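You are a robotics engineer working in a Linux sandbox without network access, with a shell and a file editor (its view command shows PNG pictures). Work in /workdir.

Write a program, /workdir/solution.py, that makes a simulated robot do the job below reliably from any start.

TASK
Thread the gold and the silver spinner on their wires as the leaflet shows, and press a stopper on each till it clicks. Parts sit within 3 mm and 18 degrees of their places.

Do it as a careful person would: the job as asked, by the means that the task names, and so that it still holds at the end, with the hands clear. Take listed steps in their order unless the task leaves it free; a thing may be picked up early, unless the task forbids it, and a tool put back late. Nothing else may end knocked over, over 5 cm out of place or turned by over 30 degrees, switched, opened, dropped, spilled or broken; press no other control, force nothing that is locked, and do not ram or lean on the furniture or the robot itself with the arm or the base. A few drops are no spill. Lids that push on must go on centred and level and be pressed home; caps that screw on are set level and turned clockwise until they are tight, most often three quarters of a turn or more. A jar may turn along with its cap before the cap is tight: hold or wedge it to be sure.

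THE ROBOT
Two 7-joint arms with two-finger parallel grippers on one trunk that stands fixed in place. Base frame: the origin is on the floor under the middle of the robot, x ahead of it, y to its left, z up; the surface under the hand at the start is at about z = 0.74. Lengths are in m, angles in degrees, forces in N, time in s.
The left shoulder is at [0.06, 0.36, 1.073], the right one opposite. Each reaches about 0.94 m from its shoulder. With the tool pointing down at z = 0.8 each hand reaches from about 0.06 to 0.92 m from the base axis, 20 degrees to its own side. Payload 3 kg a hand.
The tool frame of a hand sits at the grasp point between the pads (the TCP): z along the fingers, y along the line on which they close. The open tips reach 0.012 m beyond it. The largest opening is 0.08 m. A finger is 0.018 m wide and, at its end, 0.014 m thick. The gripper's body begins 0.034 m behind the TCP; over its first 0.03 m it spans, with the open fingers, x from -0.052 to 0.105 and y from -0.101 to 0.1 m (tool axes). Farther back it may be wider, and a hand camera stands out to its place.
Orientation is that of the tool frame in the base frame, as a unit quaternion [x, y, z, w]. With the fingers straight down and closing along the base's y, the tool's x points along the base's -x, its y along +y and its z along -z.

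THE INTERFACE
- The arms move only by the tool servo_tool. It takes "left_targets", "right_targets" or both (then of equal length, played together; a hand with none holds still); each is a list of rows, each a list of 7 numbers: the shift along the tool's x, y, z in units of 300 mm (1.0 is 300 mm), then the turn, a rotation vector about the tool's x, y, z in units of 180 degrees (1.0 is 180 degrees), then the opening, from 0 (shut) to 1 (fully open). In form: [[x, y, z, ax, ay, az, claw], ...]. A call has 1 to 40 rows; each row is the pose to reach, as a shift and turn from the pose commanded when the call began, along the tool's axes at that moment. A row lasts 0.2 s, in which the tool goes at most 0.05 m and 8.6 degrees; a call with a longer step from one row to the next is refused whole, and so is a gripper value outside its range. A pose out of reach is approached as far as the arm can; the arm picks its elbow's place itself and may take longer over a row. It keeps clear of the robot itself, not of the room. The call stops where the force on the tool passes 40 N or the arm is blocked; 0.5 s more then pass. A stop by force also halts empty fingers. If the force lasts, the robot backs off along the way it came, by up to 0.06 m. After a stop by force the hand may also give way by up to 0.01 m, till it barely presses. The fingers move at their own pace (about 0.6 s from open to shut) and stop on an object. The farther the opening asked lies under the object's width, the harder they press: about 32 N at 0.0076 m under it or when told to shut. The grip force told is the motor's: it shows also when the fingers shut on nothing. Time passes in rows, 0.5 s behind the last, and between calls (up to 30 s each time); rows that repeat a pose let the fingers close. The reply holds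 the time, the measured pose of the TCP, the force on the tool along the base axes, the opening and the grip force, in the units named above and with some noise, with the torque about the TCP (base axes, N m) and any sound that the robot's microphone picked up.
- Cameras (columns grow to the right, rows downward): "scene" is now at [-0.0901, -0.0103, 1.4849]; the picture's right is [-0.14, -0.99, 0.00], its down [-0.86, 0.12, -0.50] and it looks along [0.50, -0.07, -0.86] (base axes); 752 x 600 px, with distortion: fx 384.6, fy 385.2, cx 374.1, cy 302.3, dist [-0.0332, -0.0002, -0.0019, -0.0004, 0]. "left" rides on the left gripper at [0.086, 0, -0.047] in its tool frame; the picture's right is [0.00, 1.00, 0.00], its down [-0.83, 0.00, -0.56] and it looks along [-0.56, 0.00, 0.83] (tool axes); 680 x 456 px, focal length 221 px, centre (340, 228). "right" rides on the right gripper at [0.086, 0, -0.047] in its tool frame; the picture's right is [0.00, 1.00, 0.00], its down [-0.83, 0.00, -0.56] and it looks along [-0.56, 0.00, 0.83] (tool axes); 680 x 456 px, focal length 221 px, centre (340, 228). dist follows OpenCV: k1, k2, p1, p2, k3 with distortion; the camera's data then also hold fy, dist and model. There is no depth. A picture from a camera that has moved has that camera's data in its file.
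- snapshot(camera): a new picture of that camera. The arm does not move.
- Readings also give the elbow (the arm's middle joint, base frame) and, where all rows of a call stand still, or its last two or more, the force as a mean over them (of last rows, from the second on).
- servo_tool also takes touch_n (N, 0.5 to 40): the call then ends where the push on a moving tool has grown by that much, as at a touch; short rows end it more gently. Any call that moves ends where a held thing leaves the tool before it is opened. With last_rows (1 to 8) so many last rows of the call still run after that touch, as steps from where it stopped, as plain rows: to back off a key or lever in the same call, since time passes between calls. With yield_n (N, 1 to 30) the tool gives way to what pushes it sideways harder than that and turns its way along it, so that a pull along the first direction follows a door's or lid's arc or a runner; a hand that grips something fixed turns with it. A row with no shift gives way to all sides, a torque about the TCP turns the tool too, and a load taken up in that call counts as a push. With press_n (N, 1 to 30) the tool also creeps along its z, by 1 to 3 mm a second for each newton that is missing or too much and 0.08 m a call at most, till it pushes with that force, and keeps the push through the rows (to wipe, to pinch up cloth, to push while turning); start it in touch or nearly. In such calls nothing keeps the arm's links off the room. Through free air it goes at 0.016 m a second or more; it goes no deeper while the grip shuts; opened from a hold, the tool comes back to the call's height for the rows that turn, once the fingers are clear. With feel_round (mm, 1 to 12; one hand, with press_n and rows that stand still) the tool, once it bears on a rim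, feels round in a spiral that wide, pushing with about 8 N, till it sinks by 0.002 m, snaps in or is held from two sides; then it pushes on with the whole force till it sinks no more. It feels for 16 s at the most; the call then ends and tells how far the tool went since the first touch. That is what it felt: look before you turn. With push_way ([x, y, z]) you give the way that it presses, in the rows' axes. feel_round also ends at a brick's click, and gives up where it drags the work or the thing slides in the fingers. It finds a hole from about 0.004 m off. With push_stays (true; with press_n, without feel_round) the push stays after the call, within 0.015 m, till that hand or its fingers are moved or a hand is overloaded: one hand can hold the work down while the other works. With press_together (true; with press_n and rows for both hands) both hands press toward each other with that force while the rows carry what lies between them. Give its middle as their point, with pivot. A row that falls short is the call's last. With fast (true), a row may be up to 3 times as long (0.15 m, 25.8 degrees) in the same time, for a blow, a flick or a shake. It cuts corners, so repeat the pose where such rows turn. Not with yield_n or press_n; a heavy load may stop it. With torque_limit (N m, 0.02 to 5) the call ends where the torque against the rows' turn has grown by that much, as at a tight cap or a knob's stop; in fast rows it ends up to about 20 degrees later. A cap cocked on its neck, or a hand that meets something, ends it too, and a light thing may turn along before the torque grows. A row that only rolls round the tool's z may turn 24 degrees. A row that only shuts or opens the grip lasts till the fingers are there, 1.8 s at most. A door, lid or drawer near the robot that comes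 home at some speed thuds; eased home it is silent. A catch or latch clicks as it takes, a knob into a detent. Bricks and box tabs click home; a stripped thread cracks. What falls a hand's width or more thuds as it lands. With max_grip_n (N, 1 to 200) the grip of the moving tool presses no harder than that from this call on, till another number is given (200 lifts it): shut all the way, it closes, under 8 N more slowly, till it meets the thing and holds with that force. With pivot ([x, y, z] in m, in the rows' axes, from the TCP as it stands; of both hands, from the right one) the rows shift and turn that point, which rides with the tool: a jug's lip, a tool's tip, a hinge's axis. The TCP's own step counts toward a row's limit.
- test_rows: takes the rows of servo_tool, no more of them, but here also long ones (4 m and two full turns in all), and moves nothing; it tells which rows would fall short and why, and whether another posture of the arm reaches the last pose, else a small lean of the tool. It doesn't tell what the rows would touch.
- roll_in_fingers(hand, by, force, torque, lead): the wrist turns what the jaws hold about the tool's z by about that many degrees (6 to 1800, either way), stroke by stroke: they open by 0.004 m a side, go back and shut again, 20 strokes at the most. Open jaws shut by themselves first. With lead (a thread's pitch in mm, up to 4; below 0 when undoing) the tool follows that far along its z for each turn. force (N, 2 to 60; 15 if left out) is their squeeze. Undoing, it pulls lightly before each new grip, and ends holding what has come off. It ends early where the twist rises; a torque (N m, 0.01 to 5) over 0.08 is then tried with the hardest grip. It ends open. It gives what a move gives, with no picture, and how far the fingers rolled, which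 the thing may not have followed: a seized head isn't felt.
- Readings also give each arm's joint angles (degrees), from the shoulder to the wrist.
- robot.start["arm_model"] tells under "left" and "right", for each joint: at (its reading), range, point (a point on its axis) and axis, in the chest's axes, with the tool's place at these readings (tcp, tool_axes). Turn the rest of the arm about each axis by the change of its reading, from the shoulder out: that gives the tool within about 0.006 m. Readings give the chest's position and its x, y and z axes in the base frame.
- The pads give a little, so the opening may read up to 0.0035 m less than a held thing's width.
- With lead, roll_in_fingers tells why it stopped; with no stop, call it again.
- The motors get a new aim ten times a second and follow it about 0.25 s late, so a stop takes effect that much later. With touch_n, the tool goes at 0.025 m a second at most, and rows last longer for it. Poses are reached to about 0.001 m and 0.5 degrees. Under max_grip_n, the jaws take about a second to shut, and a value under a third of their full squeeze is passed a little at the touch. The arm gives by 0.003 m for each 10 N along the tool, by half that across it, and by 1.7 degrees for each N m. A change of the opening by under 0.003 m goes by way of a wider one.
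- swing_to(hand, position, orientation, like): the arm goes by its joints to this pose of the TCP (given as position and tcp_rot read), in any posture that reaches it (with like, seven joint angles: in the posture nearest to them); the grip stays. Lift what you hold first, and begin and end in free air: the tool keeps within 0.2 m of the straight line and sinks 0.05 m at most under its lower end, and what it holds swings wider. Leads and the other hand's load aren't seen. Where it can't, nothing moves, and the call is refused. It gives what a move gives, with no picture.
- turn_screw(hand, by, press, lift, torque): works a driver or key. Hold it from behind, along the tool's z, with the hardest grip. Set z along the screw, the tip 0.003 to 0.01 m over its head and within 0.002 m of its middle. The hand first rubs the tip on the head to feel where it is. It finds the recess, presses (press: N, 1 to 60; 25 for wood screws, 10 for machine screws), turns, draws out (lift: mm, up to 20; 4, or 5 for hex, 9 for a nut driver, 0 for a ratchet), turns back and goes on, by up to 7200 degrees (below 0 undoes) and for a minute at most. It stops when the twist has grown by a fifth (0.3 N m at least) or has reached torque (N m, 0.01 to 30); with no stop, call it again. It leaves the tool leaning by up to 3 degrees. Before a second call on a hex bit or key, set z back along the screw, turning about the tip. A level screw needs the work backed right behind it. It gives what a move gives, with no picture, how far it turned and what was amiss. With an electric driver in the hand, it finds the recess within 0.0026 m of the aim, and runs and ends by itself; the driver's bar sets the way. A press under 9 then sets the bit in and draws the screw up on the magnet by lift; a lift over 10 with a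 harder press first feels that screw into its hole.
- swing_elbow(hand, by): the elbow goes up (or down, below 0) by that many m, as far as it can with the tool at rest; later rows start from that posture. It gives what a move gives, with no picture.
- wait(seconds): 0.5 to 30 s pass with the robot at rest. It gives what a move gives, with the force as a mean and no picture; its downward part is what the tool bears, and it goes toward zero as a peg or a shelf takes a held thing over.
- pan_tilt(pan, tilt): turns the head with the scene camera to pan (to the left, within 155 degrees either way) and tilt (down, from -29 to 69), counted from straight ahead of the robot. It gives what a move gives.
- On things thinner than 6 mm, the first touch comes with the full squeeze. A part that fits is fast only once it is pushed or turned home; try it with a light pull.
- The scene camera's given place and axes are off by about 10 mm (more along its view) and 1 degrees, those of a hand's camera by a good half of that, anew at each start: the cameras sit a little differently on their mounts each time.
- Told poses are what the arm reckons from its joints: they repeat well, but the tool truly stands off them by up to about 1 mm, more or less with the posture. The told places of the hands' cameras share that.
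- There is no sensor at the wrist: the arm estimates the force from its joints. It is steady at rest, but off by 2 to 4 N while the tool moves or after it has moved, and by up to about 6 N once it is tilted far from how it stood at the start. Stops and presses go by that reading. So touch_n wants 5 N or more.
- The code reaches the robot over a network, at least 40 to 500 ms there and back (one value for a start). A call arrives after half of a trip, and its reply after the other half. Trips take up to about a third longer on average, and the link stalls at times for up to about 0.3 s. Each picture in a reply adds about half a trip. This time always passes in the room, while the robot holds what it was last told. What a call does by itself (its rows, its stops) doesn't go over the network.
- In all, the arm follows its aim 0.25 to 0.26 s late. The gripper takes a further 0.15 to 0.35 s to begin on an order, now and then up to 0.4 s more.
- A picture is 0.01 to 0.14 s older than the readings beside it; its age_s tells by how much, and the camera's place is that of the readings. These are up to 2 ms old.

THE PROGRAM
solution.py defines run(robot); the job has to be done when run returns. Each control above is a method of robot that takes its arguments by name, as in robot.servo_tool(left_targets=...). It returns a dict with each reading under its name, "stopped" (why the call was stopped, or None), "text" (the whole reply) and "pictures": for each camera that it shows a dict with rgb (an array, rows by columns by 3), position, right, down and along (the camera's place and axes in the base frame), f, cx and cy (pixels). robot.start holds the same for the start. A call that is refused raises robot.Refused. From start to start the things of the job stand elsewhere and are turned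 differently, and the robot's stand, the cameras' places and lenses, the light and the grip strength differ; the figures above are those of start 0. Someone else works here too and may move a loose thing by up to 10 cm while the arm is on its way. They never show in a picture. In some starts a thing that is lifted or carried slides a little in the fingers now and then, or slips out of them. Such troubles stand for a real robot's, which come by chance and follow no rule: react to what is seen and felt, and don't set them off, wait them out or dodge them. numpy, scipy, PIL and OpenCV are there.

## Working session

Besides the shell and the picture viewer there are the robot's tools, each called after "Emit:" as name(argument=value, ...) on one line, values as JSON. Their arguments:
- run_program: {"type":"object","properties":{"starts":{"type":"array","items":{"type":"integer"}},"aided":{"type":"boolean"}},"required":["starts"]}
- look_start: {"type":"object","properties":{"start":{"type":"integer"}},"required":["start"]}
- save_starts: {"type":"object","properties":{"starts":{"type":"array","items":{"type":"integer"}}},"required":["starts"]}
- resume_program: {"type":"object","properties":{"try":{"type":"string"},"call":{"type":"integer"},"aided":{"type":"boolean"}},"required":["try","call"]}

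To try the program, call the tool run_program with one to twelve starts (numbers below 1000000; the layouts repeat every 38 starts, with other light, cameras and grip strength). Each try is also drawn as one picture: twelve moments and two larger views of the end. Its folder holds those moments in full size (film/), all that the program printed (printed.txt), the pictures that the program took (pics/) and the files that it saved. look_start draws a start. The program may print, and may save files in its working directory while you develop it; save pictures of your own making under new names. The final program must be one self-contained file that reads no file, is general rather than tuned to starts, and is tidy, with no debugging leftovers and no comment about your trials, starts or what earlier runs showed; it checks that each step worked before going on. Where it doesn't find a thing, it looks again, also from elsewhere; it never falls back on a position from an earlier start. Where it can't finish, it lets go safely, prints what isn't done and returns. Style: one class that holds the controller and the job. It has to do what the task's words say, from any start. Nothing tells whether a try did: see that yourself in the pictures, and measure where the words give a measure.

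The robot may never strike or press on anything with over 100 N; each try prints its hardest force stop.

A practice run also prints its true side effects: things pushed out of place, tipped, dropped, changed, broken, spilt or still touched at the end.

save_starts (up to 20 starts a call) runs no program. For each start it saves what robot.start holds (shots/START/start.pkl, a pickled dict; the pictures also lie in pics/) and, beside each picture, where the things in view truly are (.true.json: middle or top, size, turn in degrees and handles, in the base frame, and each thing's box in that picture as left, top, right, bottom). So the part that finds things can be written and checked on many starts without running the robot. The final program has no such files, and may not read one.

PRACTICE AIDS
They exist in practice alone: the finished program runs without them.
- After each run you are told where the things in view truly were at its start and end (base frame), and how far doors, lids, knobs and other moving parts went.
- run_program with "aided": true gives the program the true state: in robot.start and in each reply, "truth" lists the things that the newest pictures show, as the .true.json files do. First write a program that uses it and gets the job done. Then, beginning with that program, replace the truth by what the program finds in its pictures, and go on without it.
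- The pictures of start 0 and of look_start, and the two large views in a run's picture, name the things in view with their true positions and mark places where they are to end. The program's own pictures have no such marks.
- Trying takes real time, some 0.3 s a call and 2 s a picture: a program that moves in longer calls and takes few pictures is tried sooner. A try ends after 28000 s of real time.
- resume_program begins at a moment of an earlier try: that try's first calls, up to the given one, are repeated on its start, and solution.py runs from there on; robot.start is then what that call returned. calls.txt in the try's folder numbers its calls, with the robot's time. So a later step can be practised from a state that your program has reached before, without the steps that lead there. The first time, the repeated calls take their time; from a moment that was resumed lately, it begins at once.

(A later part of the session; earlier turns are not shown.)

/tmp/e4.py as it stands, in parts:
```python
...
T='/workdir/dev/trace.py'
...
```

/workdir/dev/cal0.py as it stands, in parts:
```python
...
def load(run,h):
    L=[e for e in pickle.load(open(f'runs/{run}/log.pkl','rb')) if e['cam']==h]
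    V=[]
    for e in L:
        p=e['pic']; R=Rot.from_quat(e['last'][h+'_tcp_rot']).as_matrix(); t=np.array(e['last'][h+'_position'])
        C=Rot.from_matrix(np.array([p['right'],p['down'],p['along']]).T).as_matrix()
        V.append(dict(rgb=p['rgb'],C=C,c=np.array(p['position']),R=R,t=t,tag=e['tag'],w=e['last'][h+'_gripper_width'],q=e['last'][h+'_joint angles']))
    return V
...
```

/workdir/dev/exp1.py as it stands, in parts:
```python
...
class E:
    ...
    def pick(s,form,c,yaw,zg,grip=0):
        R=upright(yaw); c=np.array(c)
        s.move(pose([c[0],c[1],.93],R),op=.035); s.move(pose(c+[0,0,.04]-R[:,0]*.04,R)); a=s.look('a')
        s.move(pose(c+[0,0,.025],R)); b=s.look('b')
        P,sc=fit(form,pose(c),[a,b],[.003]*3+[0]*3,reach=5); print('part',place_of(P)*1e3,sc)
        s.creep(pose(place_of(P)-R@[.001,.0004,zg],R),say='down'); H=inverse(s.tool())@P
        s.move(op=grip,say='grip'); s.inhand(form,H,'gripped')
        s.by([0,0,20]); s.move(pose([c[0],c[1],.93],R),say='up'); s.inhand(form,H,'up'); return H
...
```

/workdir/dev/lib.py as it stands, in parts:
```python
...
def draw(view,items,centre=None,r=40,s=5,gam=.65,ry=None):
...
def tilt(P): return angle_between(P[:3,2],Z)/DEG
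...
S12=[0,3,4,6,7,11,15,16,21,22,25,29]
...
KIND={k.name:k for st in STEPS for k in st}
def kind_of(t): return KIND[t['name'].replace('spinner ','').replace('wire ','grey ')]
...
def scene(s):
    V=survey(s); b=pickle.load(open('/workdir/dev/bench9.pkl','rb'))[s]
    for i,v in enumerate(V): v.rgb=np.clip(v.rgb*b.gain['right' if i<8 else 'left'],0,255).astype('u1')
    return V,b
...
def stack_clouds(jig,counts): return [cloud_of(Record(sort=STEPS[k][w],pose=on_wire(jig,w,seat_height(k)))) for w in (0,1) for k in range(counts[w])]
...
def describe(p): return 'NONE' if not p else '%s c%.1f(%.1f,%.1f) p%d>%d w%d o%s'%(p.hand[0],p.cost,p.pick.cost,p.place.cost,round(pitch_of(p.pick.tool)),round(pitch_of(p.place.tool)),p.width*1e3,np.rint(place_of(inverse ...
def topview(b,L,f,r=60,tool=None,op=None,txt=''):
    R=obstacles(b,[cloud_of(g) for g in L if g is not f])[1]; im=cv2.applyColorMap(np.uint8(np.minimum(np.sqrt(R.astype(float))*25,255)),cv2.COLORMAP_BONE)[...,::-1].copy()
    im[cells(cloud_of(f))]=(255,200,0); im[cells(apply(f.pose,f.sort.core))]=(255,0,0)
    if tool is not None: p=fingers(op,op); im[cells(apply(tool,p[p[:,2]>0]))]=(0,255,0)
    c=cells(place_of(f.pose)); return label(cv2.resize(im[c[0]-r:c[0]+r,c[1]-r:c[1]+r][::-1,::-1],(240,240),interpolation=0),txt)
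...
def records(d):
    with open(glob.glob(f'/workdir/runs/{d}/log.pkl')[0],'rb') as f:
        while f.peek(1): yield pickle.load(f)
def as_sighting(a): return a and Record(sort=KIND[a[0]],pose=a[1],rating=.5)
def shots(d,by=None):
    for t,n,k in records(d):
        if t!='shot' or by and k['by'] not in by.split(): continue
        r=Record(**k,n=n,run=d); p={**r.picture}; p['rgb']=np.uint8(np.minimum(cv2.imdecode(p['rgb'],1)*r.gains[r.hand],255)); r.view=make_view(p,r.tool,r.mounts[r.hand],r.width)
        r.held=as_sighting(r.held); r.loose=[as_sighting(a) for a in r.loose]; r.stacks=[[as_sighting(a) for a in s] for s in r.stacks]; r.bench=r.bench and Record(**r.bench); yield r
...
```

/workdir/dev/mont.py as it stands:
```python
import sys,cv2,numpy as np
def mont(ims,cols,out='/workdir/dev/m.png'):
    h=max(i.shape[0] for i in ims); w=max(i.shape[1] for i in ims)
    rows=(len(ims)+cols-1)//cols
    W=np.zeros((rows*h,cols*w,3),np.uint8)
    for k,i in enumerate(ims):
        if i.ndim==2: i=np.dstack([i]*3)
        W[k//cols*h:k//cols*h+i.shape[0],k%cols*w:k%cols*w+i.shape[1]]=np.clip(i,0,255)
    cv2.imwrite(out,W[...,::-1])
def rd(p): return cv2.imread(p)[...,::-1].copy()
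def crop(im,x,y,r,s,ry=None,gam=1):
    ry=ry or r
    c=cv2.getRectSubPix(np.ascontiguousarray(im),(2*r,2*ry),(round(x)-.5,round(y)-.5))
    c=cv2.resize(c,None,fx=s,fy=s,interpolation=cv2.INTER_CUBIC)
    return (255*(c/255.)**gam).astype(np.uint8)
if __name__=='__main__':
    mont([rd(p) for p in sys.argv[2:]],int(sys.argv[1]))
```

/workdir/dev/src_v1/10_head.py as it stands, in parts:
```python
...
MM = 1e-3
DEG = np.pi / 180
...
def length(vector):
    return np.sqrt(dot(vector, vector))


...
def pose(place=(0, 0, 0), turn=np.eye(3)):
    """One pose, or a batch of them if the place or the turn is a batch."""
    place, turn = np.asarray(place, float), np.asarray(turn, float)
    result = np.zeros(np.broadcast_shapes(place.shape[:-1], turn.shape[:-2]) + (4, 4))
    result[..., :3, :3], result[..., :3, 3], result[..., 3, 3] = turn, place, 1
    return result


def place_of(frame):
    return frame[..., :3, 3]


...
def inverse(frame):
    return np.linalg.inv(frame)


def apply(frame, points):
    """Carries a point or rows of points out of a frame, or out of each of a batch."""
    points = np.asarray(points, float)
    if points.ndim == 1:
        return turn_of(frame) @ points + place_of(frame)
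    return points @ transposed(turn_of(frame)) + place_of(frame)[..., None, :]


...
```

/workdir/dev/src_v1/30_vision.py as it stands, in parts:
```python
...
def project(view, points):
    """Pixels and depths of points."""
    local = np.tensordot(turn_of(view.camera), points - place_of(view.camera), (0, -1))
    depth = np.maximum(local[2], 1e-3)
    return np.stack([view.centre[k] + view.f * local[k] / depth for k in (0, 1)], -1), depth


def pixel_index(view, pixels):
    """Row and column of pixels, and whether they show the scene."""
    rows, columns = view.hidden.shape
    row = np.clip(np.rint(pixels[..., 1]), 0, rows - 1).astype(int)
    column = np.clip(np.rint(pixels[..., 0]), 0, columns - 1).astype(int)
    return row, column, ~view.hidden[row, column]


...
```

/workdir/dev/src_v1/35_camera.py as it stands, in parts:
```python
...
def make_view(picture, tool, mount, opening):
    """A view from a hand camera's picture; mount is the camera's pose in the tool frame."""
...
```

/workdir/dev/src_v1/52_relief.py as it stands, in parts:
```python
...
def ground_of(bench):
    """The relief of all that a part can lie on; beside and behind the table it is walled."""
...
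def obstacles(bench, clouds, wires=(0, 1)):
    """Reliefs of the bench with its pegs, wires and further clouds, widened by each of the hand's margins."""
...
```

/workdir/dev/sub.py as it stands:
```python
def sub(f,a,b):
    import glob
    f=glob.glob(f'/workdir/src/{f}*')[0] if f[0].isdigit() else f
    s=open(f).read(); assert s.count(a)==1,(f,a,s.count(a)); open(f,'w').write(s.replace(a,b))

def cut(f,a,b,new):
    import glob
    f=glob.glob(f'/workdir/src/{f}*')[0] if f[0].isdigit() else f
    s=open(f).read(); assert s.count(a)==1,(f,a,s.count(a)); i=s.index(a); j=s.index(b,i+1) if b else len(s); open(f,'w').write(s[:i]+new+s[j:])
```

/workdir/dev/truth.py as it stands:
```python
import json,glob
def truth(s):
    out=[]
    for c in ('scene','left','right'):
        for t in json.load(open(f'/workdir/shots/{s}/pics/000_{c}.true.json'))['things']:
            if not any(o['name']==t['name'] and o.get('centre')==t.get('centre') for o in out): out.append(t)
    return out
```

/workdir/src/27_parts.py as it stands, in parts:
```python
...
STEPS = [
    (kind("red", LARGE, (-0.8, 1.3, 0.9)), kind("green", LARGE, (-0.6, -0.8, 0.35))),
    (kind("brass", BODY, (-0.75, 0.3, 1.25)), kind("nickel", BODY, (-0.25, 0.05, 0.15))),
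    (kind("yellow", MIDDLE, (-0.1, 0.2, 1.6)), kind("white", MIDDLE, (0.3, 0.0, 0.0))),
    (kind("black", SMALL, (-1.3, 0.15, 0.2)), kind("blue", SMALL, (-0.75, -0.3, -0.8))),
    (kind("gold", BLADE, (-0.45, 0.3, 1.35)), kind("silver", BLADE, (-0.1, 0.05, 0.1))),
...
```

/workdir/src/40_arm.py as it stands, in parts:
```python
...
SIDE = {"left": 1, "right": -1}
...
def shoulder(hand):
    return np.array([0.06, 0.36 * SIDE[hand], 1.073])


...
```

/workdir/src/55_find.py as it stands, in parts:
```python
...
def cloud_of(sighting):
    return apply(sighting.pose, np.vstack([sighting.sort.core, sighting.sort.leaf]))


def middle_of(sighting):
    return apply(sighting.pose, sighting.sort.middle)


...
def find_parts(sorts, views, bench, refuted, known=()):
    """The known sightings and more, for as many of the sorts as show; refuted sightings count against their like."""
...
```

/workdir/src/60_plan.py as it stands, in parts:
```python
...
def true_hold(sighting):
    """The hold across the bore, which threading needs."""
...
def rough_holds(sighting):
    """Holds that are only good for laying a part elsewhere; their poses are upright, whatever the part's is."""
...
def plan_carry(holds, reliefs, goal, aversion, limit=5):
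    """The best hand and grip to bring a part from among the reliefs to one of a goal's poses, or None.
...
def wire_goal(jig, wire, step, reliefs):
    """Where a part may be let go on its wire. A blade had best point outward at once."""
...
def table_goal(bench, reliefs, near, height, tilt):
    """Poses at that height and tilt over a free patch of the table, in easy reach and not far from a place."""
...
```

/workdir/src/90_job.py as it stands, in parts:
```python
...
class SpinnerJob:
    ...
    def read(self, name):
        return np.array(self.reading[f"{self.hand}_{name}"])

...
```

```bash
cd /workdir; tail -qn2 runs/017_*/out.txt | grep -v END | tr -s ' ' | head -4; mkdir -p dev/cases; cat >> dev/lib.py <<'EOF'
def run_scene(d):
    R=[]
    for r in shots(d,'survey'):
        R.append(r)
        if len(R)==16: break
    k=next(k for t,n,k in records(d) if k['bench']); b=Record(**k['bench']); b.ground=ground_of(b); V=[]; T={}
    for r in R:
        p={**r.picture}; p['rgb']=np.uint8(np.minimum(cv2.imdecode(p['rgb'],1)*k['gains'][r.hand],255)); V.append(make_view(p,r.tool,k['mounts'][r.hand],r.width))
        for t in r.truth:
            if 'board' not in t['name'] and 'jig' not in t['name']: T[t['name'],'stopper' in t['name'] and tuple(np.round(t['centre'],2))]=t
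    return V,b,list(T.values())
def case(s):
    b,L=pickle.load(open(f'/workdir/dev/cases/{s}.pkl','rb')); b=Record(**b); b.ground=ground_of(b); return b,[as_sighting(a) for a in L]
def save_case(s,b,F): pickle.dump(({k:v for k,v in vars(b).items() if k!='ground'},[(f.sort.name,f.pose) for f in F]),open(f'/workdir/dev/cases/{s}.pkl','wb'))
EOF
cat > dev/part1.py <<'EOF'
exec(open('/workdir/dev/lib.py').read())
for d in sys.argv[1:]:
    d=os.path.basename(d); s=int(d.split('start')[1]); V,b,T=run_scene(d); t0=time.process_time(); F=find_parts([k for st in STEPS for k in st],V,b,[]); o=[]
    def true(f): return min([np.linalg.norm(middle_of(f)-t['centre']) for t in T if kind_of(t) is f.sort],default=0)<.007
    for k in KIND.values():
        good=[f.rating for f in F if f.sort is k and true(f)]
        if len(good)<1+(k.family=='stopper'): o.append('MISS %s %s'%(k.name,['%.2f %s'%(f.rating,place_of(f.pose)) for f in F if f.sort is k and not true(f)]))
        elif min(good)<.35: o.append('%s %.2f'%(k.name,min(good)))
    for f in F:
        t=min(T,key=lambda t:np.linalg.norm(middle_of(f)-t['centre']))
        if abs(min(tilt(f.pose),180-tilt(f.pose))-min(t['tilt'],180-t['tilt']))>8: o.append('TILT %s %d/%d'%(f.sort.name,tilt(f.pose),t['tilt']))
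    print(s,'%.0fs'%(time.process_time()-t0),'; '.join(o),flush=True)
    save_case(s%38,b,F)
EOF
python - <<'EOF'
exec(open('/workdir/dev/lib.py').read())
B=pickle.load(open('dev/bench9.pkl','rb')); L=pickle.load(open('dev/loose9.pkl','rb'))
for s in B: save_case(s,B[s],[as_sighting(a) for a in L[s]])
EOF
OMP_NUM_THREADS=1 nohup python dev/part1.py runs/015_start1 runs/017_* > /tmp/f1.txt 2>&1 &
```

```text
[ 0.1 -48. -0.1 145.6 -0.1 82.5 0.3] None
[ 0.1 -47.9 -0.1 145.5 0.1 82.5 -0.1] None
[ 0. -47.8 0. 145.4 0. 82.6 -0.1] None
[ 0.3 -48.1 -0.3 145.6 0. 82.4 -0.2] None
```

Emit:
run_program(starts=[23,30,31,33,34,35,36,37], aided=true)

```text
start 23: the program ran to its end; ended at 65 s after 38 calls; force stops 0; side effects: none; picture: runs/018_start23/film.png
truly, at the start (base frame, m): spinner jig middle [0.511, 0.079, 0.811], turned 67.0 degrees; red bead middle [0.711, 0.202, 0.756], turned -153.0 degrees; brass spinner body middle [0.549, 0.232, 0.753], turned 63.0 degrees; yellow bead middle [0.803, 0.415, 0.746], turned 51.0 degrees; black bead middle [0.746, 0.218, 0.76], turned 85.0 degrees; gold spinner blade middle [0.627, 0.323, 0.748], turned 26.0 degrees; orange bead middle [0.681, 0.284, 0.76], turned 85.0 degrees; green bead middle [0.692, -0.278, 0.756], turned 84.0 degrees; nickel spinner body middle [0.759, -0.062, 0.753], turned 177.0 degrees; white bead middle [0.526, -0.052, 0.746], turned 70.0 degrees; blue bead middle [0.752, -0.142, 0.76], turned -90.0 degrees; silver spinner blade middle [0.59, -0.204, 0.744], turned -180.0 degrees; pink bead middle [0.682, -0.202, 0.76], turned -90.0 degrees; wire stopper middle [0.607, 0.076, 0.746], turned 113.0 degrees; wire stopper middle [0.825, 0.105, 0.746], turned -126.0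 degrees; silver spinner board middle [0.707, -0.202, 0.769], turned -90.0 degrees
truly, at the end (base frame, m): spinner jig middle [0.511, 0.079, 0.811], turned 67.0 degrees; red bead middle [0.711, 0.202, 0.756], turned -153.0 degrees; brass spinner body middle [0.549, 0.232, 0.753], turned 63.0 degrees; black bead middle [0.746, 0.218, 0.76], turned 85.0 degrees; gold spinner blade middle [0.627, 0.323, 0.748], turned 26.0 degrees; green bead middle [0.692, -0.278, 0.756], turned 84.0 degrees; nickel spinner body middle [0.759, -0.062, 0.753], turned 177.0 degrees; white bead middle [0.526, -0.052, 0.746], turned 70.0 degrees; silver spinner blade middle [0.59, -0.204, 0.744], turned -180.0 degrees; pink bead middle [0.682, -0.202, 0.76], turned -90.0 degrees; wire stopper middle [0.607, 0.076, 0.746], turned 113.0 degrees; wire stopper middle [0.825, 0.105, 0.746], turned -126.0 degrees

start 30: the program ran to its end; ended at 67 s after 38 calls; force stops 0; side effects: none; picture: runs/018_start30/film.png
truly, at the start (base frame, m): spinner jig middle [0.493, -0.004, 0.811], turned -168.0 degrees; red bead middle [0.675, 0.362, 0.756], turned 141.0 degrees; brass spinner body middle [0.681, -0.07, 0.753], turned -160.0 degrees; yellow bead middle [0.759, 0.148, 0.746], turned 154.0 degrees; black bead middle [0.712, 0.262, 0.76], turned 97.0 degrees; gold spinner blade middle [0.563, 0.136, 0.744], turned 144.0 degrees; orange bead middle [0.635, 0.313, 0.76], turned 97.0 degrees; green bead middle [0.476, -0.085, 0.747], turned 12.0 degrees; nickel spinner body middle [0.719, -0.257, 0.762], turned -72.0 degrees; white bead middle [0.719, -0.08, 0.746], turned 113.0 degrees; blue bead middle [0.683, -0.133, 0.76], turned -90.0 degrees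; silver spinner blade middle [0.548, -0.26, 0.75], turned 166.0 degrees; pink bead middle [0.613, -0.193, 0.76], turned -90.0 degrees; wire stopper middle [0.586, 0.175, 0.746], turned 93.0 degrees; wire stopper middle [0.698, -0.318, 0.746], turned 78.0 degrees; silver spinner board middle [0.638, -0.193, 0.769], turned -90.0 degrees
truly, at the end (base frame, m): spinner jig middle [0.493, -0.004, 0.811], turned -168.0 degrees; red bead middle [0.675, 0.362, 0.756], turned 141.0 degrees; brass spinner body middle [0.681, -0.07, 0.753], turned -160.0 degrees; yellow bead middle [0.759, 0.148, 0.746], turned 154.0 degrees; black bead middle [0.712, 0.262, 0.76], turned 97.0 degrees; gold spinner blade middle [0.563, 0.136, 0.744], turned 144.0 degrees; orange bead middle [0.635, 0.313, 0.76], turned 97.0 degrees; green bead middle [0.476, -0.085, 0.747], turned 12.0 degrees; nickel spinner body middle [0.719, -0.257, 0.762], turned -72.0 degrees; blue bead middle [0.683, -0.133, 0.76], turned -90.0 degrees; silver spinner blade middle [0.548, -0.26, 0.75], turned 166.0 degrees; pink bead middle [0.613, -0.193, 0.76], turned -90.0 degrees; wire stopper middle [0.586, 0.175, 0.746], turned 93.0 degrees; wire stopper middle [0.698, -0.318, 0.746], turned 78.0 degrees

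start 31: the program ran to its end; ended at 63 s after 38 calls; force stops 0; side effects: none; picture: runs/018_start31/film.png
truly, at the start (base frame, m): spinner jig middle [0.635, -0.023, 0.811], turned 52.0 degrees; red bead middle [0.673, 0.238, 0.756], turned 168.0 degrees; brass spinner body middle [0.587, 0.272, 0.762], turned -24.0 degrees; yellow bead middle [0.792, 0.177, 0.746], turned -98.0 degrees; black bead middle [0.719, 0.144, 0.76], turned 91.0 degrees; gold spinner blade middle [0.755, 0.246, 0.75], turned -2.0 degrees; orange bead middle [0.648, 0.203, 0.76], turned 91.0 degrees; green bead middle [0.802, -0.137, 0.747], turned -107.0 degrees; nickel spinner body middle [0.712, -0.173, 0.753], turned 40.0 degrees; white bead middle [0.619, -0.333, 0.755], turned 94.0 degrees; blue bead middle [0.73, -0.242, 0.76], turned -91.0 degrees; silver spinner blade middle [0.844, -0.29, 0.744], turned 176.0 degrees; pink bead middle [0.659, -0.301, 0.76], turned -91.0 degrees; wire stopper middle [0.777, 0.333, 0.746], turned 29.0 degrees; wire stopper middle [0.784, -0.429, 0.746], turned -54.0 degrees; gold spinner board middle [0.673, 0.203, 0.769], turned -89.0 degrees
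truly, at the end (base frame, m): spinner jig middle [0.635, -0.023, 0.811], turned 52.0 degrees; red bead middle [0.673, 0.238, 0.756], turned 168.0 degrees; brass spinner body middle [0.587, 0.272, 0.762], turned -24.0 degrees; yellow bead middle [0.792, 0.177, 0.746], turned -98.0 degrees; black bead middle [0.719, 0.144, 0.76], turned 91.0 degrees; gold spinner blade middle [0.755, 0.246, 0.75], turned -2.0 degrees; orange bead middle [0.648, 0.203, 0.76], turned 91.0 degrees; nickel spinner body middle [0.712, -0.173, 0.753], turned 40.0 degrees; white bead middle [0.619, -0.333, 0.755], turned 94.0 degrees; blue bead middle [0.73, -0.242, 0.76], turned -91.0 degrees; silver spinner blade middle [0.844, -0.29, 0.744], turned 176.0 degrees; pink bead middle [0.659, -0.301, 0.76], turned -91.0 degrees; wire stopper middle [0.784, -0.429, 0.746], turned -54.0 degrees

start 33: the program ran to its end; ended at 70 s after 38 calls; force stops 0; side effects: none; picture: runs/018_start33/film.png
truly, at the start (base frame, m): spinner jig middle [0.604, 0.0, 0.811], turned -110.0 degrees; red bead middle [0.671, 0.363, 0.747], turned 92.0 degrees; brass spinner body middle [0.807, 0.379, 0.753], turned 120.0 degrees; yellow bead middle [0.526, 0.17, 0.746], turned 156.0 degrees; black bead middle [0.75, 0.173, 0.76], turned 84.0 degrees; gold spinner blade middle [0.709, 0.392, 0.745], turned 178.0 degrees; orange bead middle [0.686, 0.24, 0.76], turned 84.0 degrees; green bead middle [0.794, -0.208, 0.747], turned 69.0 degrees; nickel spinner body middle [0.706, -0.078, 0.753], turned 98.0 degrees; white bead middle [0.796, -0.17, 0.746], turned -13.0 degrees; blue bead middle [0.741, -0.172, 0.76], turned -91.0 degrees; silver spinner blade middle [0.779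, -0.415, 0.744], turned 82.0 degrees; pink bead middle [0.669, -0.23, 0.76], turned -91.0 degrees; wire stopper middle [0.721, 0.23, 0.755], turned 34.0 degrees; wire stopper middle [0.781, -0.04, 0.746], turned 44.0 degrees; gold spinner board middle [0.711, 0.237, 0.769], turned -96.0 degrees
truly, at the end (base frame, m): spinner jig middle [0.604, 0.0, 0.811], turned -110.0 degrees; red bead middle [0.671, 0.363, 0.747], turned 92.0 degrees; brass spinner body middle [0.807, 0.379, 0.753], turned 120.0 degrees; yellow bead middle [0.526, 0.17, 0.746], turned 156.0 degrees; black bead middle [0.75, 0.173, 0.76], turned 84.0 degrees; gold spinner blade middle [0.709, 0.392, 0.745], turned 178.0 degrees; orange bead middle [0.686, 0.24, 0.76], turned 84.0 degrees; green bead middle [0.794, -0.208, 0.747], turned 69.0 degrees; nickel spinner body middle [0.706, -0.078, 0.753], turned 98.0 degrees; blue bead middle [0.741, -0.172, 0.76], turned -91.0 degrees; silver spinner blade middle [0.779, -0.415, 0.744], turned 82.0 degrees; pink bead middle [0.669, -0.23, 0.76], turned -91.0 degrees; wire stopper middle [0.721, 0.23, 0.755], turned 34.0 degrees

start 34: the program ran to its end; ended at 70 s after 38 calls; force stops 0; side effects: none; picture: runs/018_start34/film.png
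truly, at the start (base frame, m): spinner jig middle [0.584, 0.011, 0.811], turned -168.0 degrees; red bead middle [0.556, 0.102, 0.747], turned -20.0 degrees; brass spinner body middle [0.598, 0.295, 0.762], turned 67.0 degrees; yellow bead middle [0.805, 0.045, 0.746], turned 3.0 degrees; black bead middle [0.726, 0.166, 0.76], turned 91.0 degrees; gold spinner blade middle [0.74, 0.401, 0.744], turned 15.0 degrees; orange bead middle [0.655, 0.226, 0.76], turned 91.0 degrees; green bead middle [0.787, -0.281, 0.747], turned -114.0 degrees; nickel spinner body middle [0.83, -0.224, 0.753], turned -126.0 degrees; white bead middle [0.56, -0.271, 0.746], turned -51.0 degrees; blue bead middle [0.733, -0.183, 0.76], turned -90.0 degrees; silver spinner blade middle [0.648, -0.129, 0.748], turned -77.0 degrees; pink bead middle [0.663, -0.243, 0.76], turned -90.0 degrees; wire stopper middle [0.77, 0.117, 0.746], turned -27.0 degrees; wire stopper middle [0.8, -0.228, 0.746], turned 10.0 degrees; silver spinner board middle [0.688, -0.243, 0.769], turned -90.0 degrees
truly, at the end (base frame, m): spinner jig middle [0.584, 0.011, 0.811], turned -168.0 degrees; red bead middle [0.556, 0.102, 0.747], turned -20.0 degrees; brass spinner body middle [0.598, 0.295, 0.762], turned 67.0 degrees; yellow bead middle [0.805, 0.045, 0.746], turned 3.0 degrees; black bead middle [0.726, 0.166, 0.76], turned 91.0 degrees; gold spinner blade middle [0.74, 0.401, 0.744], turned 15.0 degrees; orange bead middle [0.655, 0.226, 0.76], turned 91.0 degrees; green bead middle [0.787, -0.281, 0.747], turned -114.0 degrees; nickel spinner body middle [0.83, -0.224, 0.753], turned -126.0 degrees; white bead middle [0.56, -0.271, 0.746], turned -51.0 degrees; blue bead middle [0.733, -0.183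, 0.76], turned -90.0 degrees; silver spinner blade middle [0.648, -0.129, 0.748], turned -77.0 degrees; pink bead middle [0.663, -0.243, 0.76], turned -90.0 degrees; wire stopper middle [0.77, 0.117, 0.746], turned -27.0 degrees

start 35: the program ran to its end; ended at 84 s after 38 calls; force stops 0; side effects: none; picture: runs/018_start35/film.png
truly, at the start (base frame, m): spinner jig middle [0.684, -0.041, 0.811], turned 90.0 degrees; red bead middle [0.791, 0.108, 0.747], turned 113.0 degrees; brass spinner body middle [0.707, 0.188, 0.762], turned 51.0 degrees; yellow bead middle [0.582, 0.191, 0.746], turned -153.0 degrees; black bead middle [0.742, 0.154, 0.76], turned 93.0 degrees; gold spinner blade middle [0.784, 0.313, 0.746], turned 104.0 degrees; orange bead middle [0.669, 0.211, 0.76], turned 93.0 degrees; green bead middle [0.596, -0.16, 0.747], turned -112.0 degrees; nickel spinner body middle [0.555, -0.09, 0.753], turned 176.0 degrees; white bead middle [0.764, -0.334, 0.755], turned -103.0 degrees; blue bead middle [0.733, -0.238, 0.76], turned -88.0 degrees; silver spinner blade middle [0.591, -0.123, 0.744], turned 80.0 degrees; pink bead middle [0.666, -0.301, 0.76], turned -88.0 degrees; wire stopper middle [0.682, 0.144, 0.755], turned 174.0 degrees; wire stopper middle [0.628, -0.347, 0.755], turned 58.0 degrees; gold spinner board middle [0.694, 0.212, 0.769], turned -87.0 degrees
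truly, at the end (base frame, m): spinner jig middle [0.684, -0.041, 0.811], turned 90.0 degrees; red bead middle [0.791, 0.108, 0.747], turned 113.0 degrees; brass spinner body middle [0.707, 0.188, 0.762], turned 51.0 degrees; yellow bead middle [0.582, 0.191, 0.746], turned -153.0 degrees; black bead middle [0.742, 0.154, 0.76], turned 93.0 degrees; gold spinner blade middle [0.784, 0.313, 0.746], turned 104.0 degrees; orange bead middle [0.669, 0.211, 0.76], turned 93.0 degrees; green bead middle [0.596, -0.16, 0.747], turned -112.0 degrees; nickel spinner body middle [0.555, -0.09, 0.753], turned 176.0 degrees; white bead middle [0.764, -0.334, 0.755], turned -103.0 degrees; blue bead middle [0.733, -0.238, 0.76], turned -88.0 degrees; silver spinner blade middle [0.591, -0.123, 0.744], turned 80.0 degrees; pink bead middle [0.666, -0.301, 0.76], turned -88.0 degrees; wire stopper middle [0.682, 0.144, 0.755], turned 174.0 degrees; wire stopper middle [0.628, -0.347, 0.755], turned 58.0 degrees

start 36: the program ran to its end; ended at 85 s after 38 calls; force stops 0; side effects: none; picture: runs/018_start36/film.png
truly, at the start (base frame, m): spinner jig middle [0.68, -0.006, 0.811], turned -90.0 degrees; red bead middle [0.698, 0.124, 0.747], turned 10.0 degrees; brass spinner body middle [0.646, 0.374, 0.753], turned -18.0 degrees; yellow bead middle [0.816, 0.065, 0.746], turned 116.0 degrees; black bead middle [0.733, 0.187, 0.76], turned 90.0 degrees; gold spinner blade middle [0.735, 0.345, 0.75], turned 107.0 degrees; orange bead middle [0.663, 0.247, 0.76], turned 90.0 degrees; green bead middle [0.881, -0.262, 0.747], turned 50.0 degrees; nickel spinner body middle [0.545, -0.174, 0.753], turned -93.0 degrees; white bead middle [0.69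, -0.178, 0.755], turned 106.0 degrees; blue bead middle [0.757, -0.195, 0.76], turned -80.0 degrees; silver spinner blade middle [0.606, -0.072, 0.744], turned -117.0 degrees; pink bead middle [0.699, -0.267, 0.76], turned -80.0 degrees; wire stopper middle [0.747, 0.081, 0.746], turned 92.0 degrees; wire stopper middle [0.649, -0.264, 0.755], turned 12.0 degrees; gold spinner board middle [0.688, 0.247, 0.769], turned -90.0 degrees
truly, at the end (base frame, m): spinner jig middle [0.68, -0.006, 0.811], turned -90.0 degrees; red bead middle [0.698, 0.124, 0.747], turned 10.0 degrees; brass spinner body middle [0.646, 0.374, 0.753], turned -18.0 degrees; yellow bead middle [0.816, 0.065, 0.746], turned 116.0 degrees; black bead middle [0.733, 0.187, 0.76], turned 90.0 degrees; gold spinner blade middle [0.735, 0.345, 0.75], turned 107.0 degrees; orange bead middle [0.663, 0.247, 0.76], turned 90.0 degrees; green bead middle [0.881, -0.262, 0.747], turned 50.0 degrees; nickel spinner body middle [0.545, -0.174, 0.753], turned -93.0 degrees; white bead middle [0.69, -0.178, 0.755], turned 106.0 degrees; blue bead middle [0.757, -0.195, 0.76], turned -80.0 degrees; silver spinner blade middle [0.606, -0.072, 0.744], turned -117.0 degrees; pink bead middle [0.699, -0.267, 0.76], turned -80.0 degrees; wire stopper middle [0.747, 0.081, 0.746], turned 92.0 degrees; wire stopper middle [0.649, -0.264, 0.755], turned 12.0 degrees

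start 37: the program ran to its end; ended at 75 s after 38 calls; force stops 0; side effects: none; picture: runs/018_start37/film.png
truly, at the start (base frame, m): spinner jig middle [0.646, -0.007, 0.811], turned -81.0 degrees; red bead middle [0.628, 0.167, 0.756], turned -148.0 degrees; brass spinner body middle [0.568, -0.061, 0.753], turned 9.0 degrees; yellow bead middle [0.648, 0.125, 0.746], turned 57.0 degrees; black bead middle [0.733, 0.187, 0.76], turned 90.0 degrees; gold spinner blade middle [0.781, 0.327, 0.75], turned 8.0 degrees; orange bead middle [0.663, 0.247, 0.76], turned 90.0 degrees; green bead middle [0.823, -0.115, 0.747], turned -106.0 degrees; nickel spinner body middle [0.544, -0.163, 0.753], turned 0.0 degrees; white bead middle [0.812, -0.251, 0.746], turned -95.0 degrees; blue bead middle [0.732, -0.194, 0.76], turned -101.0 degrees; silver spinner blade middle [0.84, -0.016, 0.744], turned -162.0 degrees; pink bead middle [0.652, -0.24, 0.76], turned -101.0 degrees; wire stopper middle [0.628, 0.291, 0.755], turned -49.0 degrees; wire stopper middle [0.733, 0.089, 0.746], turned 38.0 degrees; silver spinner board middle [0.676, -0.244, 0.769], turned -101.0 degrees
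truly, at the end (base frame, m): spinner jig middle [0.646, -0.007, 0.811], turned -81.0 degrees; red bead middle [0.628, 0.167, 0.756], turned -148.0 degrees; brass spinner body middle [0.568, -0.061, 0.753], turned 9.0 degrees; yellow bead middle [0.648, 0.125, 0.746], turned 57.0 degrees; black bead middle [0.733, 0.187, 0.76], turned 90.0 degrees; gold spinner blade middle [0.781, 0.327, 0.75], turned 8.0 degrees; orange bead middle [0.663, 0.247, 0.76], turned 90.0 degrees; green bead middle [0.823, -0.115, 0.747], turned -106.0 degrees; nickel spinner body middle [0.544, -0.163, 0.753], turned 0.0 degrees; white bead middle [0.812, -0.251, 0.746], turned -95.0 degrees; blue bead middle [0.732, -0.194, 0.76], turned -101.0 degrees; silver spinner blade middle [0.84, -0.016, 0.744], turned -162.0 degrees; pink bead middle [0.652, -0.24, 0.76], turned -101.0 degrees; wire stopper middle [0.628, 0.291, 0.755], turned -49.0 degrees; wire stopper middle [0.733, 0.089, 0.746], turned 38.0 degrees
```

```bash
cd /workdir; OMP_NUM_THREADS=1 python dev/part1.py runs/018_* > /tmp/f2.txt 2>&1; cat /tmp/f1.txt /tmp/f2.txt
```

```text
Traceback (most recent call last):
  File "/workdir/dev/part1.py", line 6, in <module>
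    good=[f.rating for f in F if f.sort is k and true(f)]
                                                 ~~~~^^^
  File "/workdir/dev/part1.py", line 4, in true
    def true(f): return min([np.linalg.norm(middle_of(f)-t['centre']) for t in T if kind_of(t) is f.sort],default=0)<.007
                                                                                    ~~~~~~~^^^
  File "<string>", line 58, in kind_of
KeyError: 'leaflet'
Traceback (most recent call last):
  File "/workdir/dev/part1.py", line 6, in <module>
    good=[f.rating for f in F if f.sort is k and true(f)]
                                                 ~~~~^^^
  File "/workdir/dev/part1.py", line 4, in true
    def true(f): return min([np.linalg.norm(middle_of(f)-t['centre']) for t in T if kind_of(t) is f.sort],default=0)<.007
                                                                                    ~~~~~~~^^^
  File "<string>", line 58, in kind_of
KeyError: 'leaflet'
```

```bash
cd /workdir && export OMP_NUM_THREADS=1; sed -i "s/            if 'board' not in t\['name'\] and 'jig' not in t\['name'\]: T\[/            if t['name'].split()[-1] in ('bead','body','blade','stopper'): T[/" dev/lib.py; (python dev/part1.py runs/015_start1 runs/018_* runs/017_start[25] > /tmp/f2.txt 2>&1 & python dev/part1.py runs/017_start[89] runs/017_start?? > /tmp/f1.txt 2>&1; wait); cat /tmp/f1.txt /tmp/f2.txt
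```

```text
Still running in the background as job /tmp/bash_jobs.1000/b007d90acfa0 (pid 4845).
```

```bash
cd /workdir && cat /tmp/f1.txt /tmp/f2.txt; export OMP_NUM_THREADS=1; cat > dev/plan0.py <<'EOF'
exec(open('/workdir/dev/lib.py').read())
for s in sorted(int(f[:-4]) for f in os.listdir('dev/cases'))[int(sys.argv[1])::2] if len(sys.argv[1])==1 else eval(sys.argv[1]):
    b,L=case(s); counts=[0,0]; o=[]; t00=time.time()
    for step in range(7):
        for w in (0,1):
            t0=time.time(); f=[f for f in L if f.sort is STEPS[step][w]]; counts[w]+=1
            if not f: continue
            f=f[0]; L=[g for g in L if g is not f]
            if len(sys.argv)>2 and step!=4: continue
            C=[cloud_of(g) for g in L]+stack_clouds(b.jig,[counts[0]-(w==0),counts[1]-(w==1)]); R=obstacles(b,C)
            G=wire_goal(b.jig,w,step,obstacles(b,C,[1-w])); p=plan_carry([true_hold(f)],R,G,lambda h,t:0)
            if not p or p.cost>12 or p.pick.cost>6:
                o.append('%s t%d %s sp%d'%(f.sort.name,tilt(f.pose),describe(p),p and G.spins[p.place.index] or 0))
                if not p or p.pick.cost>6: o[-1]+=' ROUGH '+describe(plan_carry(rough_holds(f),R,table_goal(b,R,place_of(f.pose),.02,0),lambda h,t:0))
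    if o: print(s,'\n   '.join(o),flush=True)
EOF
(python dev/plan0.py 0 > /tmp/p1.txt 2>&1 & python dev/plan0.py 1 > /tmp/p2.txt 2>&1; wait; cat /tmp/p1.txt /tmp/p2.txt)
```

```text
8 70s 
9 92s TILT grey stopper 89/0
10 36s 
12 35s 
13 78s grey stopper 0.35; TILT white bead 55/0
14 81s 
17 39s 
18 37s 
19 70s MISS silver blade ['0.54 [1.09 0.14 0.75]']; TILT silver blade 40/0; TILT white bead 60/0
20 43s MISS silver blade ['0.52 [0.98 0.04 0.75]']; TILT silver blade 49/0
1 37s 
23 64s 
30 74s MISS silver blade ['0.49 [1.01 0.17 0.75]']; TILT silver blade 46/0
31 55s MISS silver blade ['0.48 [1.02 0.14 0.74]']; TILT silver blade 47/0
33 47s 
34 70s MISS silver blade ['0.45 [ 1.04 -0.1   0.74]']; TILT silver blade 49/0
35 67s MISS silver blade ['0.52 [ 1.02 -0.03  0.75]']; TILT silver blade 50/0
36 74s 
37 73s nickel body 0.32
2 54s 
5 65s 
2 gold blade t49 NONE sp0 ROUGH NONE
   silver blade t40 r c12.7(6.7,1.5) p20>60 w7 o[-6.  9.] sp0 ROUGH r c3.2(0.8,0.8) p0>0 w24 o[-2.  8.]
4 gold blade t51 NONE sp0 ROUGH l c8.2(1.3,0.1) p-10>-10 w9 o[-6.  9.]
   silver blade t41 NONE sp0 ROUGH r c6.3(0.5,0.0) p10>10 w24 o[-5.  9.]
   grey stopper t89 l c15.0(2.8,8.9) p10>100 w12 o[-5.  9.] sp75
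6 silver blade t48 NONE sp0 ROUGH NONE
   grey stopper t89 r c19.8(3.0,13.3) p0>-90 w12 o[6. 8.] sp-90
8 red bead t0 r c13.1(9.8,0.7) p30>30 w16 o[-3.  9.] sp90 ROUGH r c12.8(9.8,0.3) p30>30 w16 o[-3.  9.]
   nickel body t0 NONE sp0 ROUGH l c20.8(15.5,0.3) p20>20 w15 o[-6.  6.]
   silver blade t41 NONE sp0 ROUGH r c8.5(3.9,0.1) p0>0 w24 o[0. 9.]
10 gold blade t39 l c10.9(7.3,1.4) p-10>30 w7 o[-2.  9.] sp0 ROUGH l c6.5(4.4,0.2) p0>0 w9 o[-3.  8.]
12 silver blade t42 NONE sp0 ROUGH r c23.2(16.3,0.2) p-20>-20 w24 o[6. 9.]
14 gold blade t40 NONE sp0 ROUGH l c5.9(1.4,0.1) p-10>-10 w24 o[6. 9.]
16 red bead t0 l c12.7(7.9,0.5) p30>30 w16 o[-6.  9.] sp-120 ROUGH l c12.5(7.9,0.3) p30>30 w16 o[-6.  9.]
18 silver blade t43 NONE sp0 ROUGH r c19.5(13.2,0.6) p40>40 w24 o[-6.  9.]
20 silver blade t49 NONE sp0 ROUGH NONE
22 gold blade t52 NONE sp0 ROUGH l c16.8(10.9,0.0) p10>10 w9 o[6. 9.]
   silver blade t120 NONE sp0 ROUGH NONE
25 gold blade t52 l c17.1(4.7,8.2) p-2>50 w7 o[-6.  9.] sp90
   grey stopper t89 r c20.2(5.6,10.2) p-10>-100 w12 o[6. 9.] sp-105
30 silver blade t46 NONE sp0 ROUGH NONE
35 gold blade t52 NONE sp0 ROUGH l c9.4(3.2,0.1) p10>10 w24 o[-6.  8.]
   silver blade t50 NONE sp0 ROUGH NONE
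37 silver blade t40 NONE sp0 ROUGH NONE
1 silver blade t38 NONE sp0 ROUGH r c8.2(5.5,0.7) p0>0 w24 o[0. 9.]
3 gold blade t122 NONE sp0 ROUGH l c11.7(7.4,0.5) p40>40 w9 o[-6.  4.]
   silver blade t31 r c15.6(5.9,7.0) p1>-30 w7 o[3. 9.] sp-75
5 gold blade t44 l c12.2(6.4,0.8) p4>-40 w7 o[6. 9.] sp0 ROUGH l c2.8(0.4,0.3) p0>0 w9 o[-3.  8.]
   grey stopper t0 NONE sp0 ROUGH NONE
7 gold blade t122 NONE sp0 ROUGH l c13.1(9.3,0.2) p0>0 w24 o[-0.  9.]
9 gold blade t40 NONE sp0 ROUGH r c4.4(1.1,0.0) p0>0 w9 o[-5.  8.]
   silver blade t43 NONE sp0 ROUGH NONE
   grey stopper t89 NONE sp0 ROUGH l c4.2(0.5,0.1) p-10>-10 w17 o[6. 8.]
11 gold blade t42 NONE sp0 ROUGH l c10.4(3.2,0.4) p30>30 w24 o[-6.  9.]
13 silver blade t40 NONE sp0 ROUGH NONE
15 gold blade t41 NONE sp0 ROUGH l c10.7(3.6,0.3) p30>30 w24 o[-6.  9.]
17 gold blade t43 l c16.8(13.2,1.0) p-3>40 w7 o[-3.  9.] sp0 ROUGH l c3.5(0.5,0.9) p0>0 w24 o[-0.  9.]
   silver blade t53 r c12.0(2.4,7.0) p3>-50 w7 o[3. 9.] sp-15
19 white bead t60 r c19.4(12.5,2.6) p-20>-80 w14 o[6. 9.] sp-90 ROUGH r c16.9(13.2,0.2) p-20>-20 w14 o[6. 8.]
   silver blade t40 NONE sp0 ROUGH NONE
21 silver blade t119 NONE sp0 ROUGH NONE
23 gold blade t51 NONE sp0 ROUGH l c6.2(0.2,0.9) p0>0 w9 o[-6.  8.]
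   silver blade t40 NONE sp0 ROUGH r c3.8(1.3,0.4) p0>0 w24 o[0. 9.]
29 gold blade t122 NONE sp0 ROUGH NONE
   silver blade t46 NONE sp0 ROUGH r c12.1(5.8,0.3) p0>0 w24 o[6. 8.]
31 gold blade t28 l c16.4(11.5,1.6) p21>50 w7 o[-4.  9.] sp0 ROUGH l c7.8(4.2,0.1) p20>20 w9 o[-4.  9.]
   silver blade t47 NONE sp0 ROUGH NONE
34 silver blade t49 NONE sp0 ROUGH NONE
36 green bead t61 NONE sp0 ROUGH r c19.4(15.0,0.2) p-10>-10 w16 o[-6.  9.]
   gold blade t30 l c13.8(8.6,0.9) p-20>-50 w7 o[6. 9.] sp0 ROUGH l c7.3(2.6,0.2) p-20>-20 w9 o[6. 9.]
   silver blade t40 r c17.6(12.9,1.5) p-20>-60 w7 o[5. 9.] sp0 ROUGH r c2.8(0.5,0.1) p0>0 w24 o[0. 9.]
```

```bash
cd /workdir && export OMP_NUM_THREADS=1; cat >> dev/lib.py <<'EOF'
def views_of(s):
    return scene(s)[0] if s in S12 else run_scene(os.path.basename(glob.glob(f'/workdir/runs/01[578]_start{s}')[0]))[0]
EOF
cat > dev/show0.py <<'EOF'
exec(open('/workdir/dev/lib.py').read())
ims=[]
for a in sys.argv[1:]:
    s,n,*i=a.split(':'); s=int(s); b,L=case(s); f=[f for f in L if f.sort.name.startswith(n)][int(i[0]) if i else 0]; V=views_of(s)
    v=min([v for v in V if pixel_index(v,project(v,middle_of(f))[0])[2]],key=lambda v:length(place_of(v.camera)-middle_of(f)))
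    ims.append(topview(b,L,f,txt='%s t%d roll%d\nr%.2f leaf%d'%(a,tilt(f.pose),np.arcsin(f.pose[2,1])/DEG,min(length((place_of(f.pose)-shoulder(h))[:2]) for h in SIDE),apply(inverse(b.leaflet),place_of(f.pose))[1]*1e3)))
    ims.append(draw(v,[(f.sort.shape,f.pose)],centre=middle_of(f),r=40,s=3))
mont(ims,6)
EOF
python dev/show0.py 20:sil 30:sil 2:gold 6:sil 9:sil 12:sil 13:sil 18:sil 21:sil 22:sil 22:gold 29:gold 31:sil 37:sil 7:gold
```

```text
(no output)
```

View /workdir/dev/m.png

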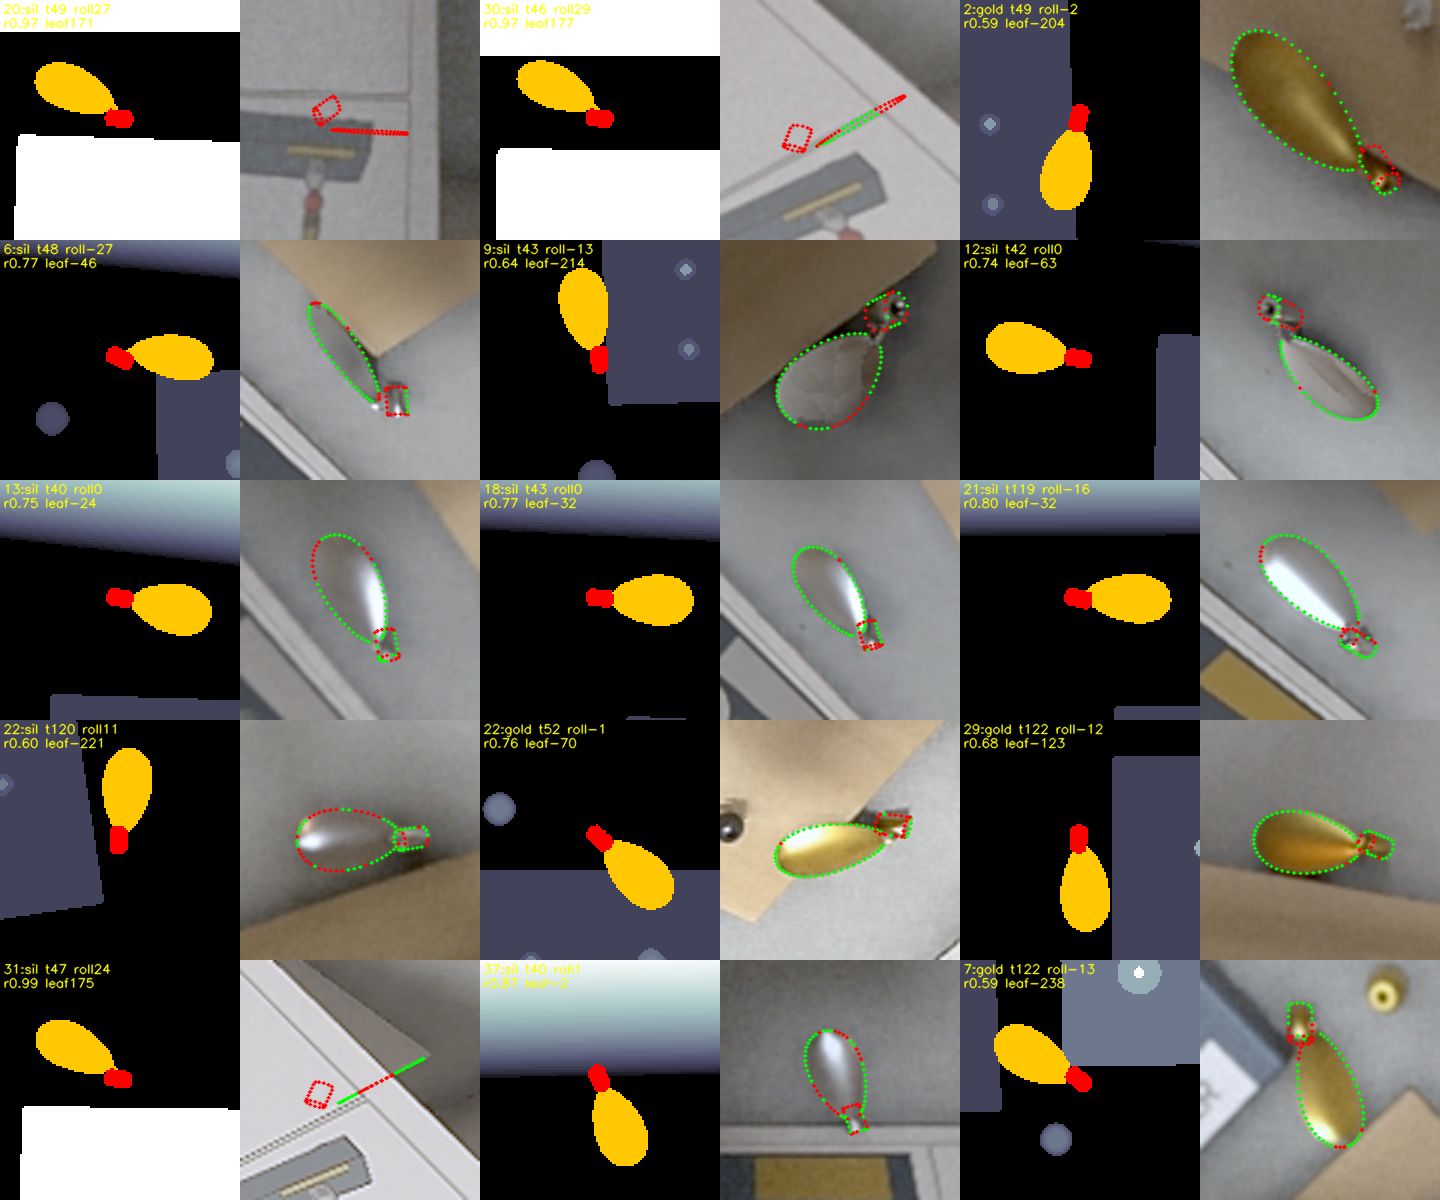

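```bash
cd /workdir && export OMP_NUM_THREADS=1; cat > /tmp/e6.py <<'EOF'
import sys; sys.path.insert(0,'/workdir/dev')
from sub import sub,cut
cut('55','    open_ground = (apply','    return points[peaks]','''    along, behind, _ = np.moveaxis(apply(inverse(bench.leaflet), points), -1, 0)
    in_reach = np.min([length(points - shoulder(hand)) for hand in SIDE], axis=0) < 1.0
    possible = in_reach & ((behind < -4 * MM) | (np.abs(along) > 216 * MM))
    peaks = (contrast == cv2.dilate(contrast, np.ones((7, 7)))) & (contrast > 0.05) & possible
''')
EOF
python /tmp/e6.py; nohup python dev/part1.py runs/017_start19 runs/017_start20 runs/018_start3[0145] > /tmp/f1.txt 2>&1 &
cd /workdir; python dev/show0.py 5:grey:0 5:grey:1 8:nick 8:red 9:grey:0 9:grey:1 13:white 36:green 16:red 3:gold 11:gold 15:gold
```

```text
(no output)
```

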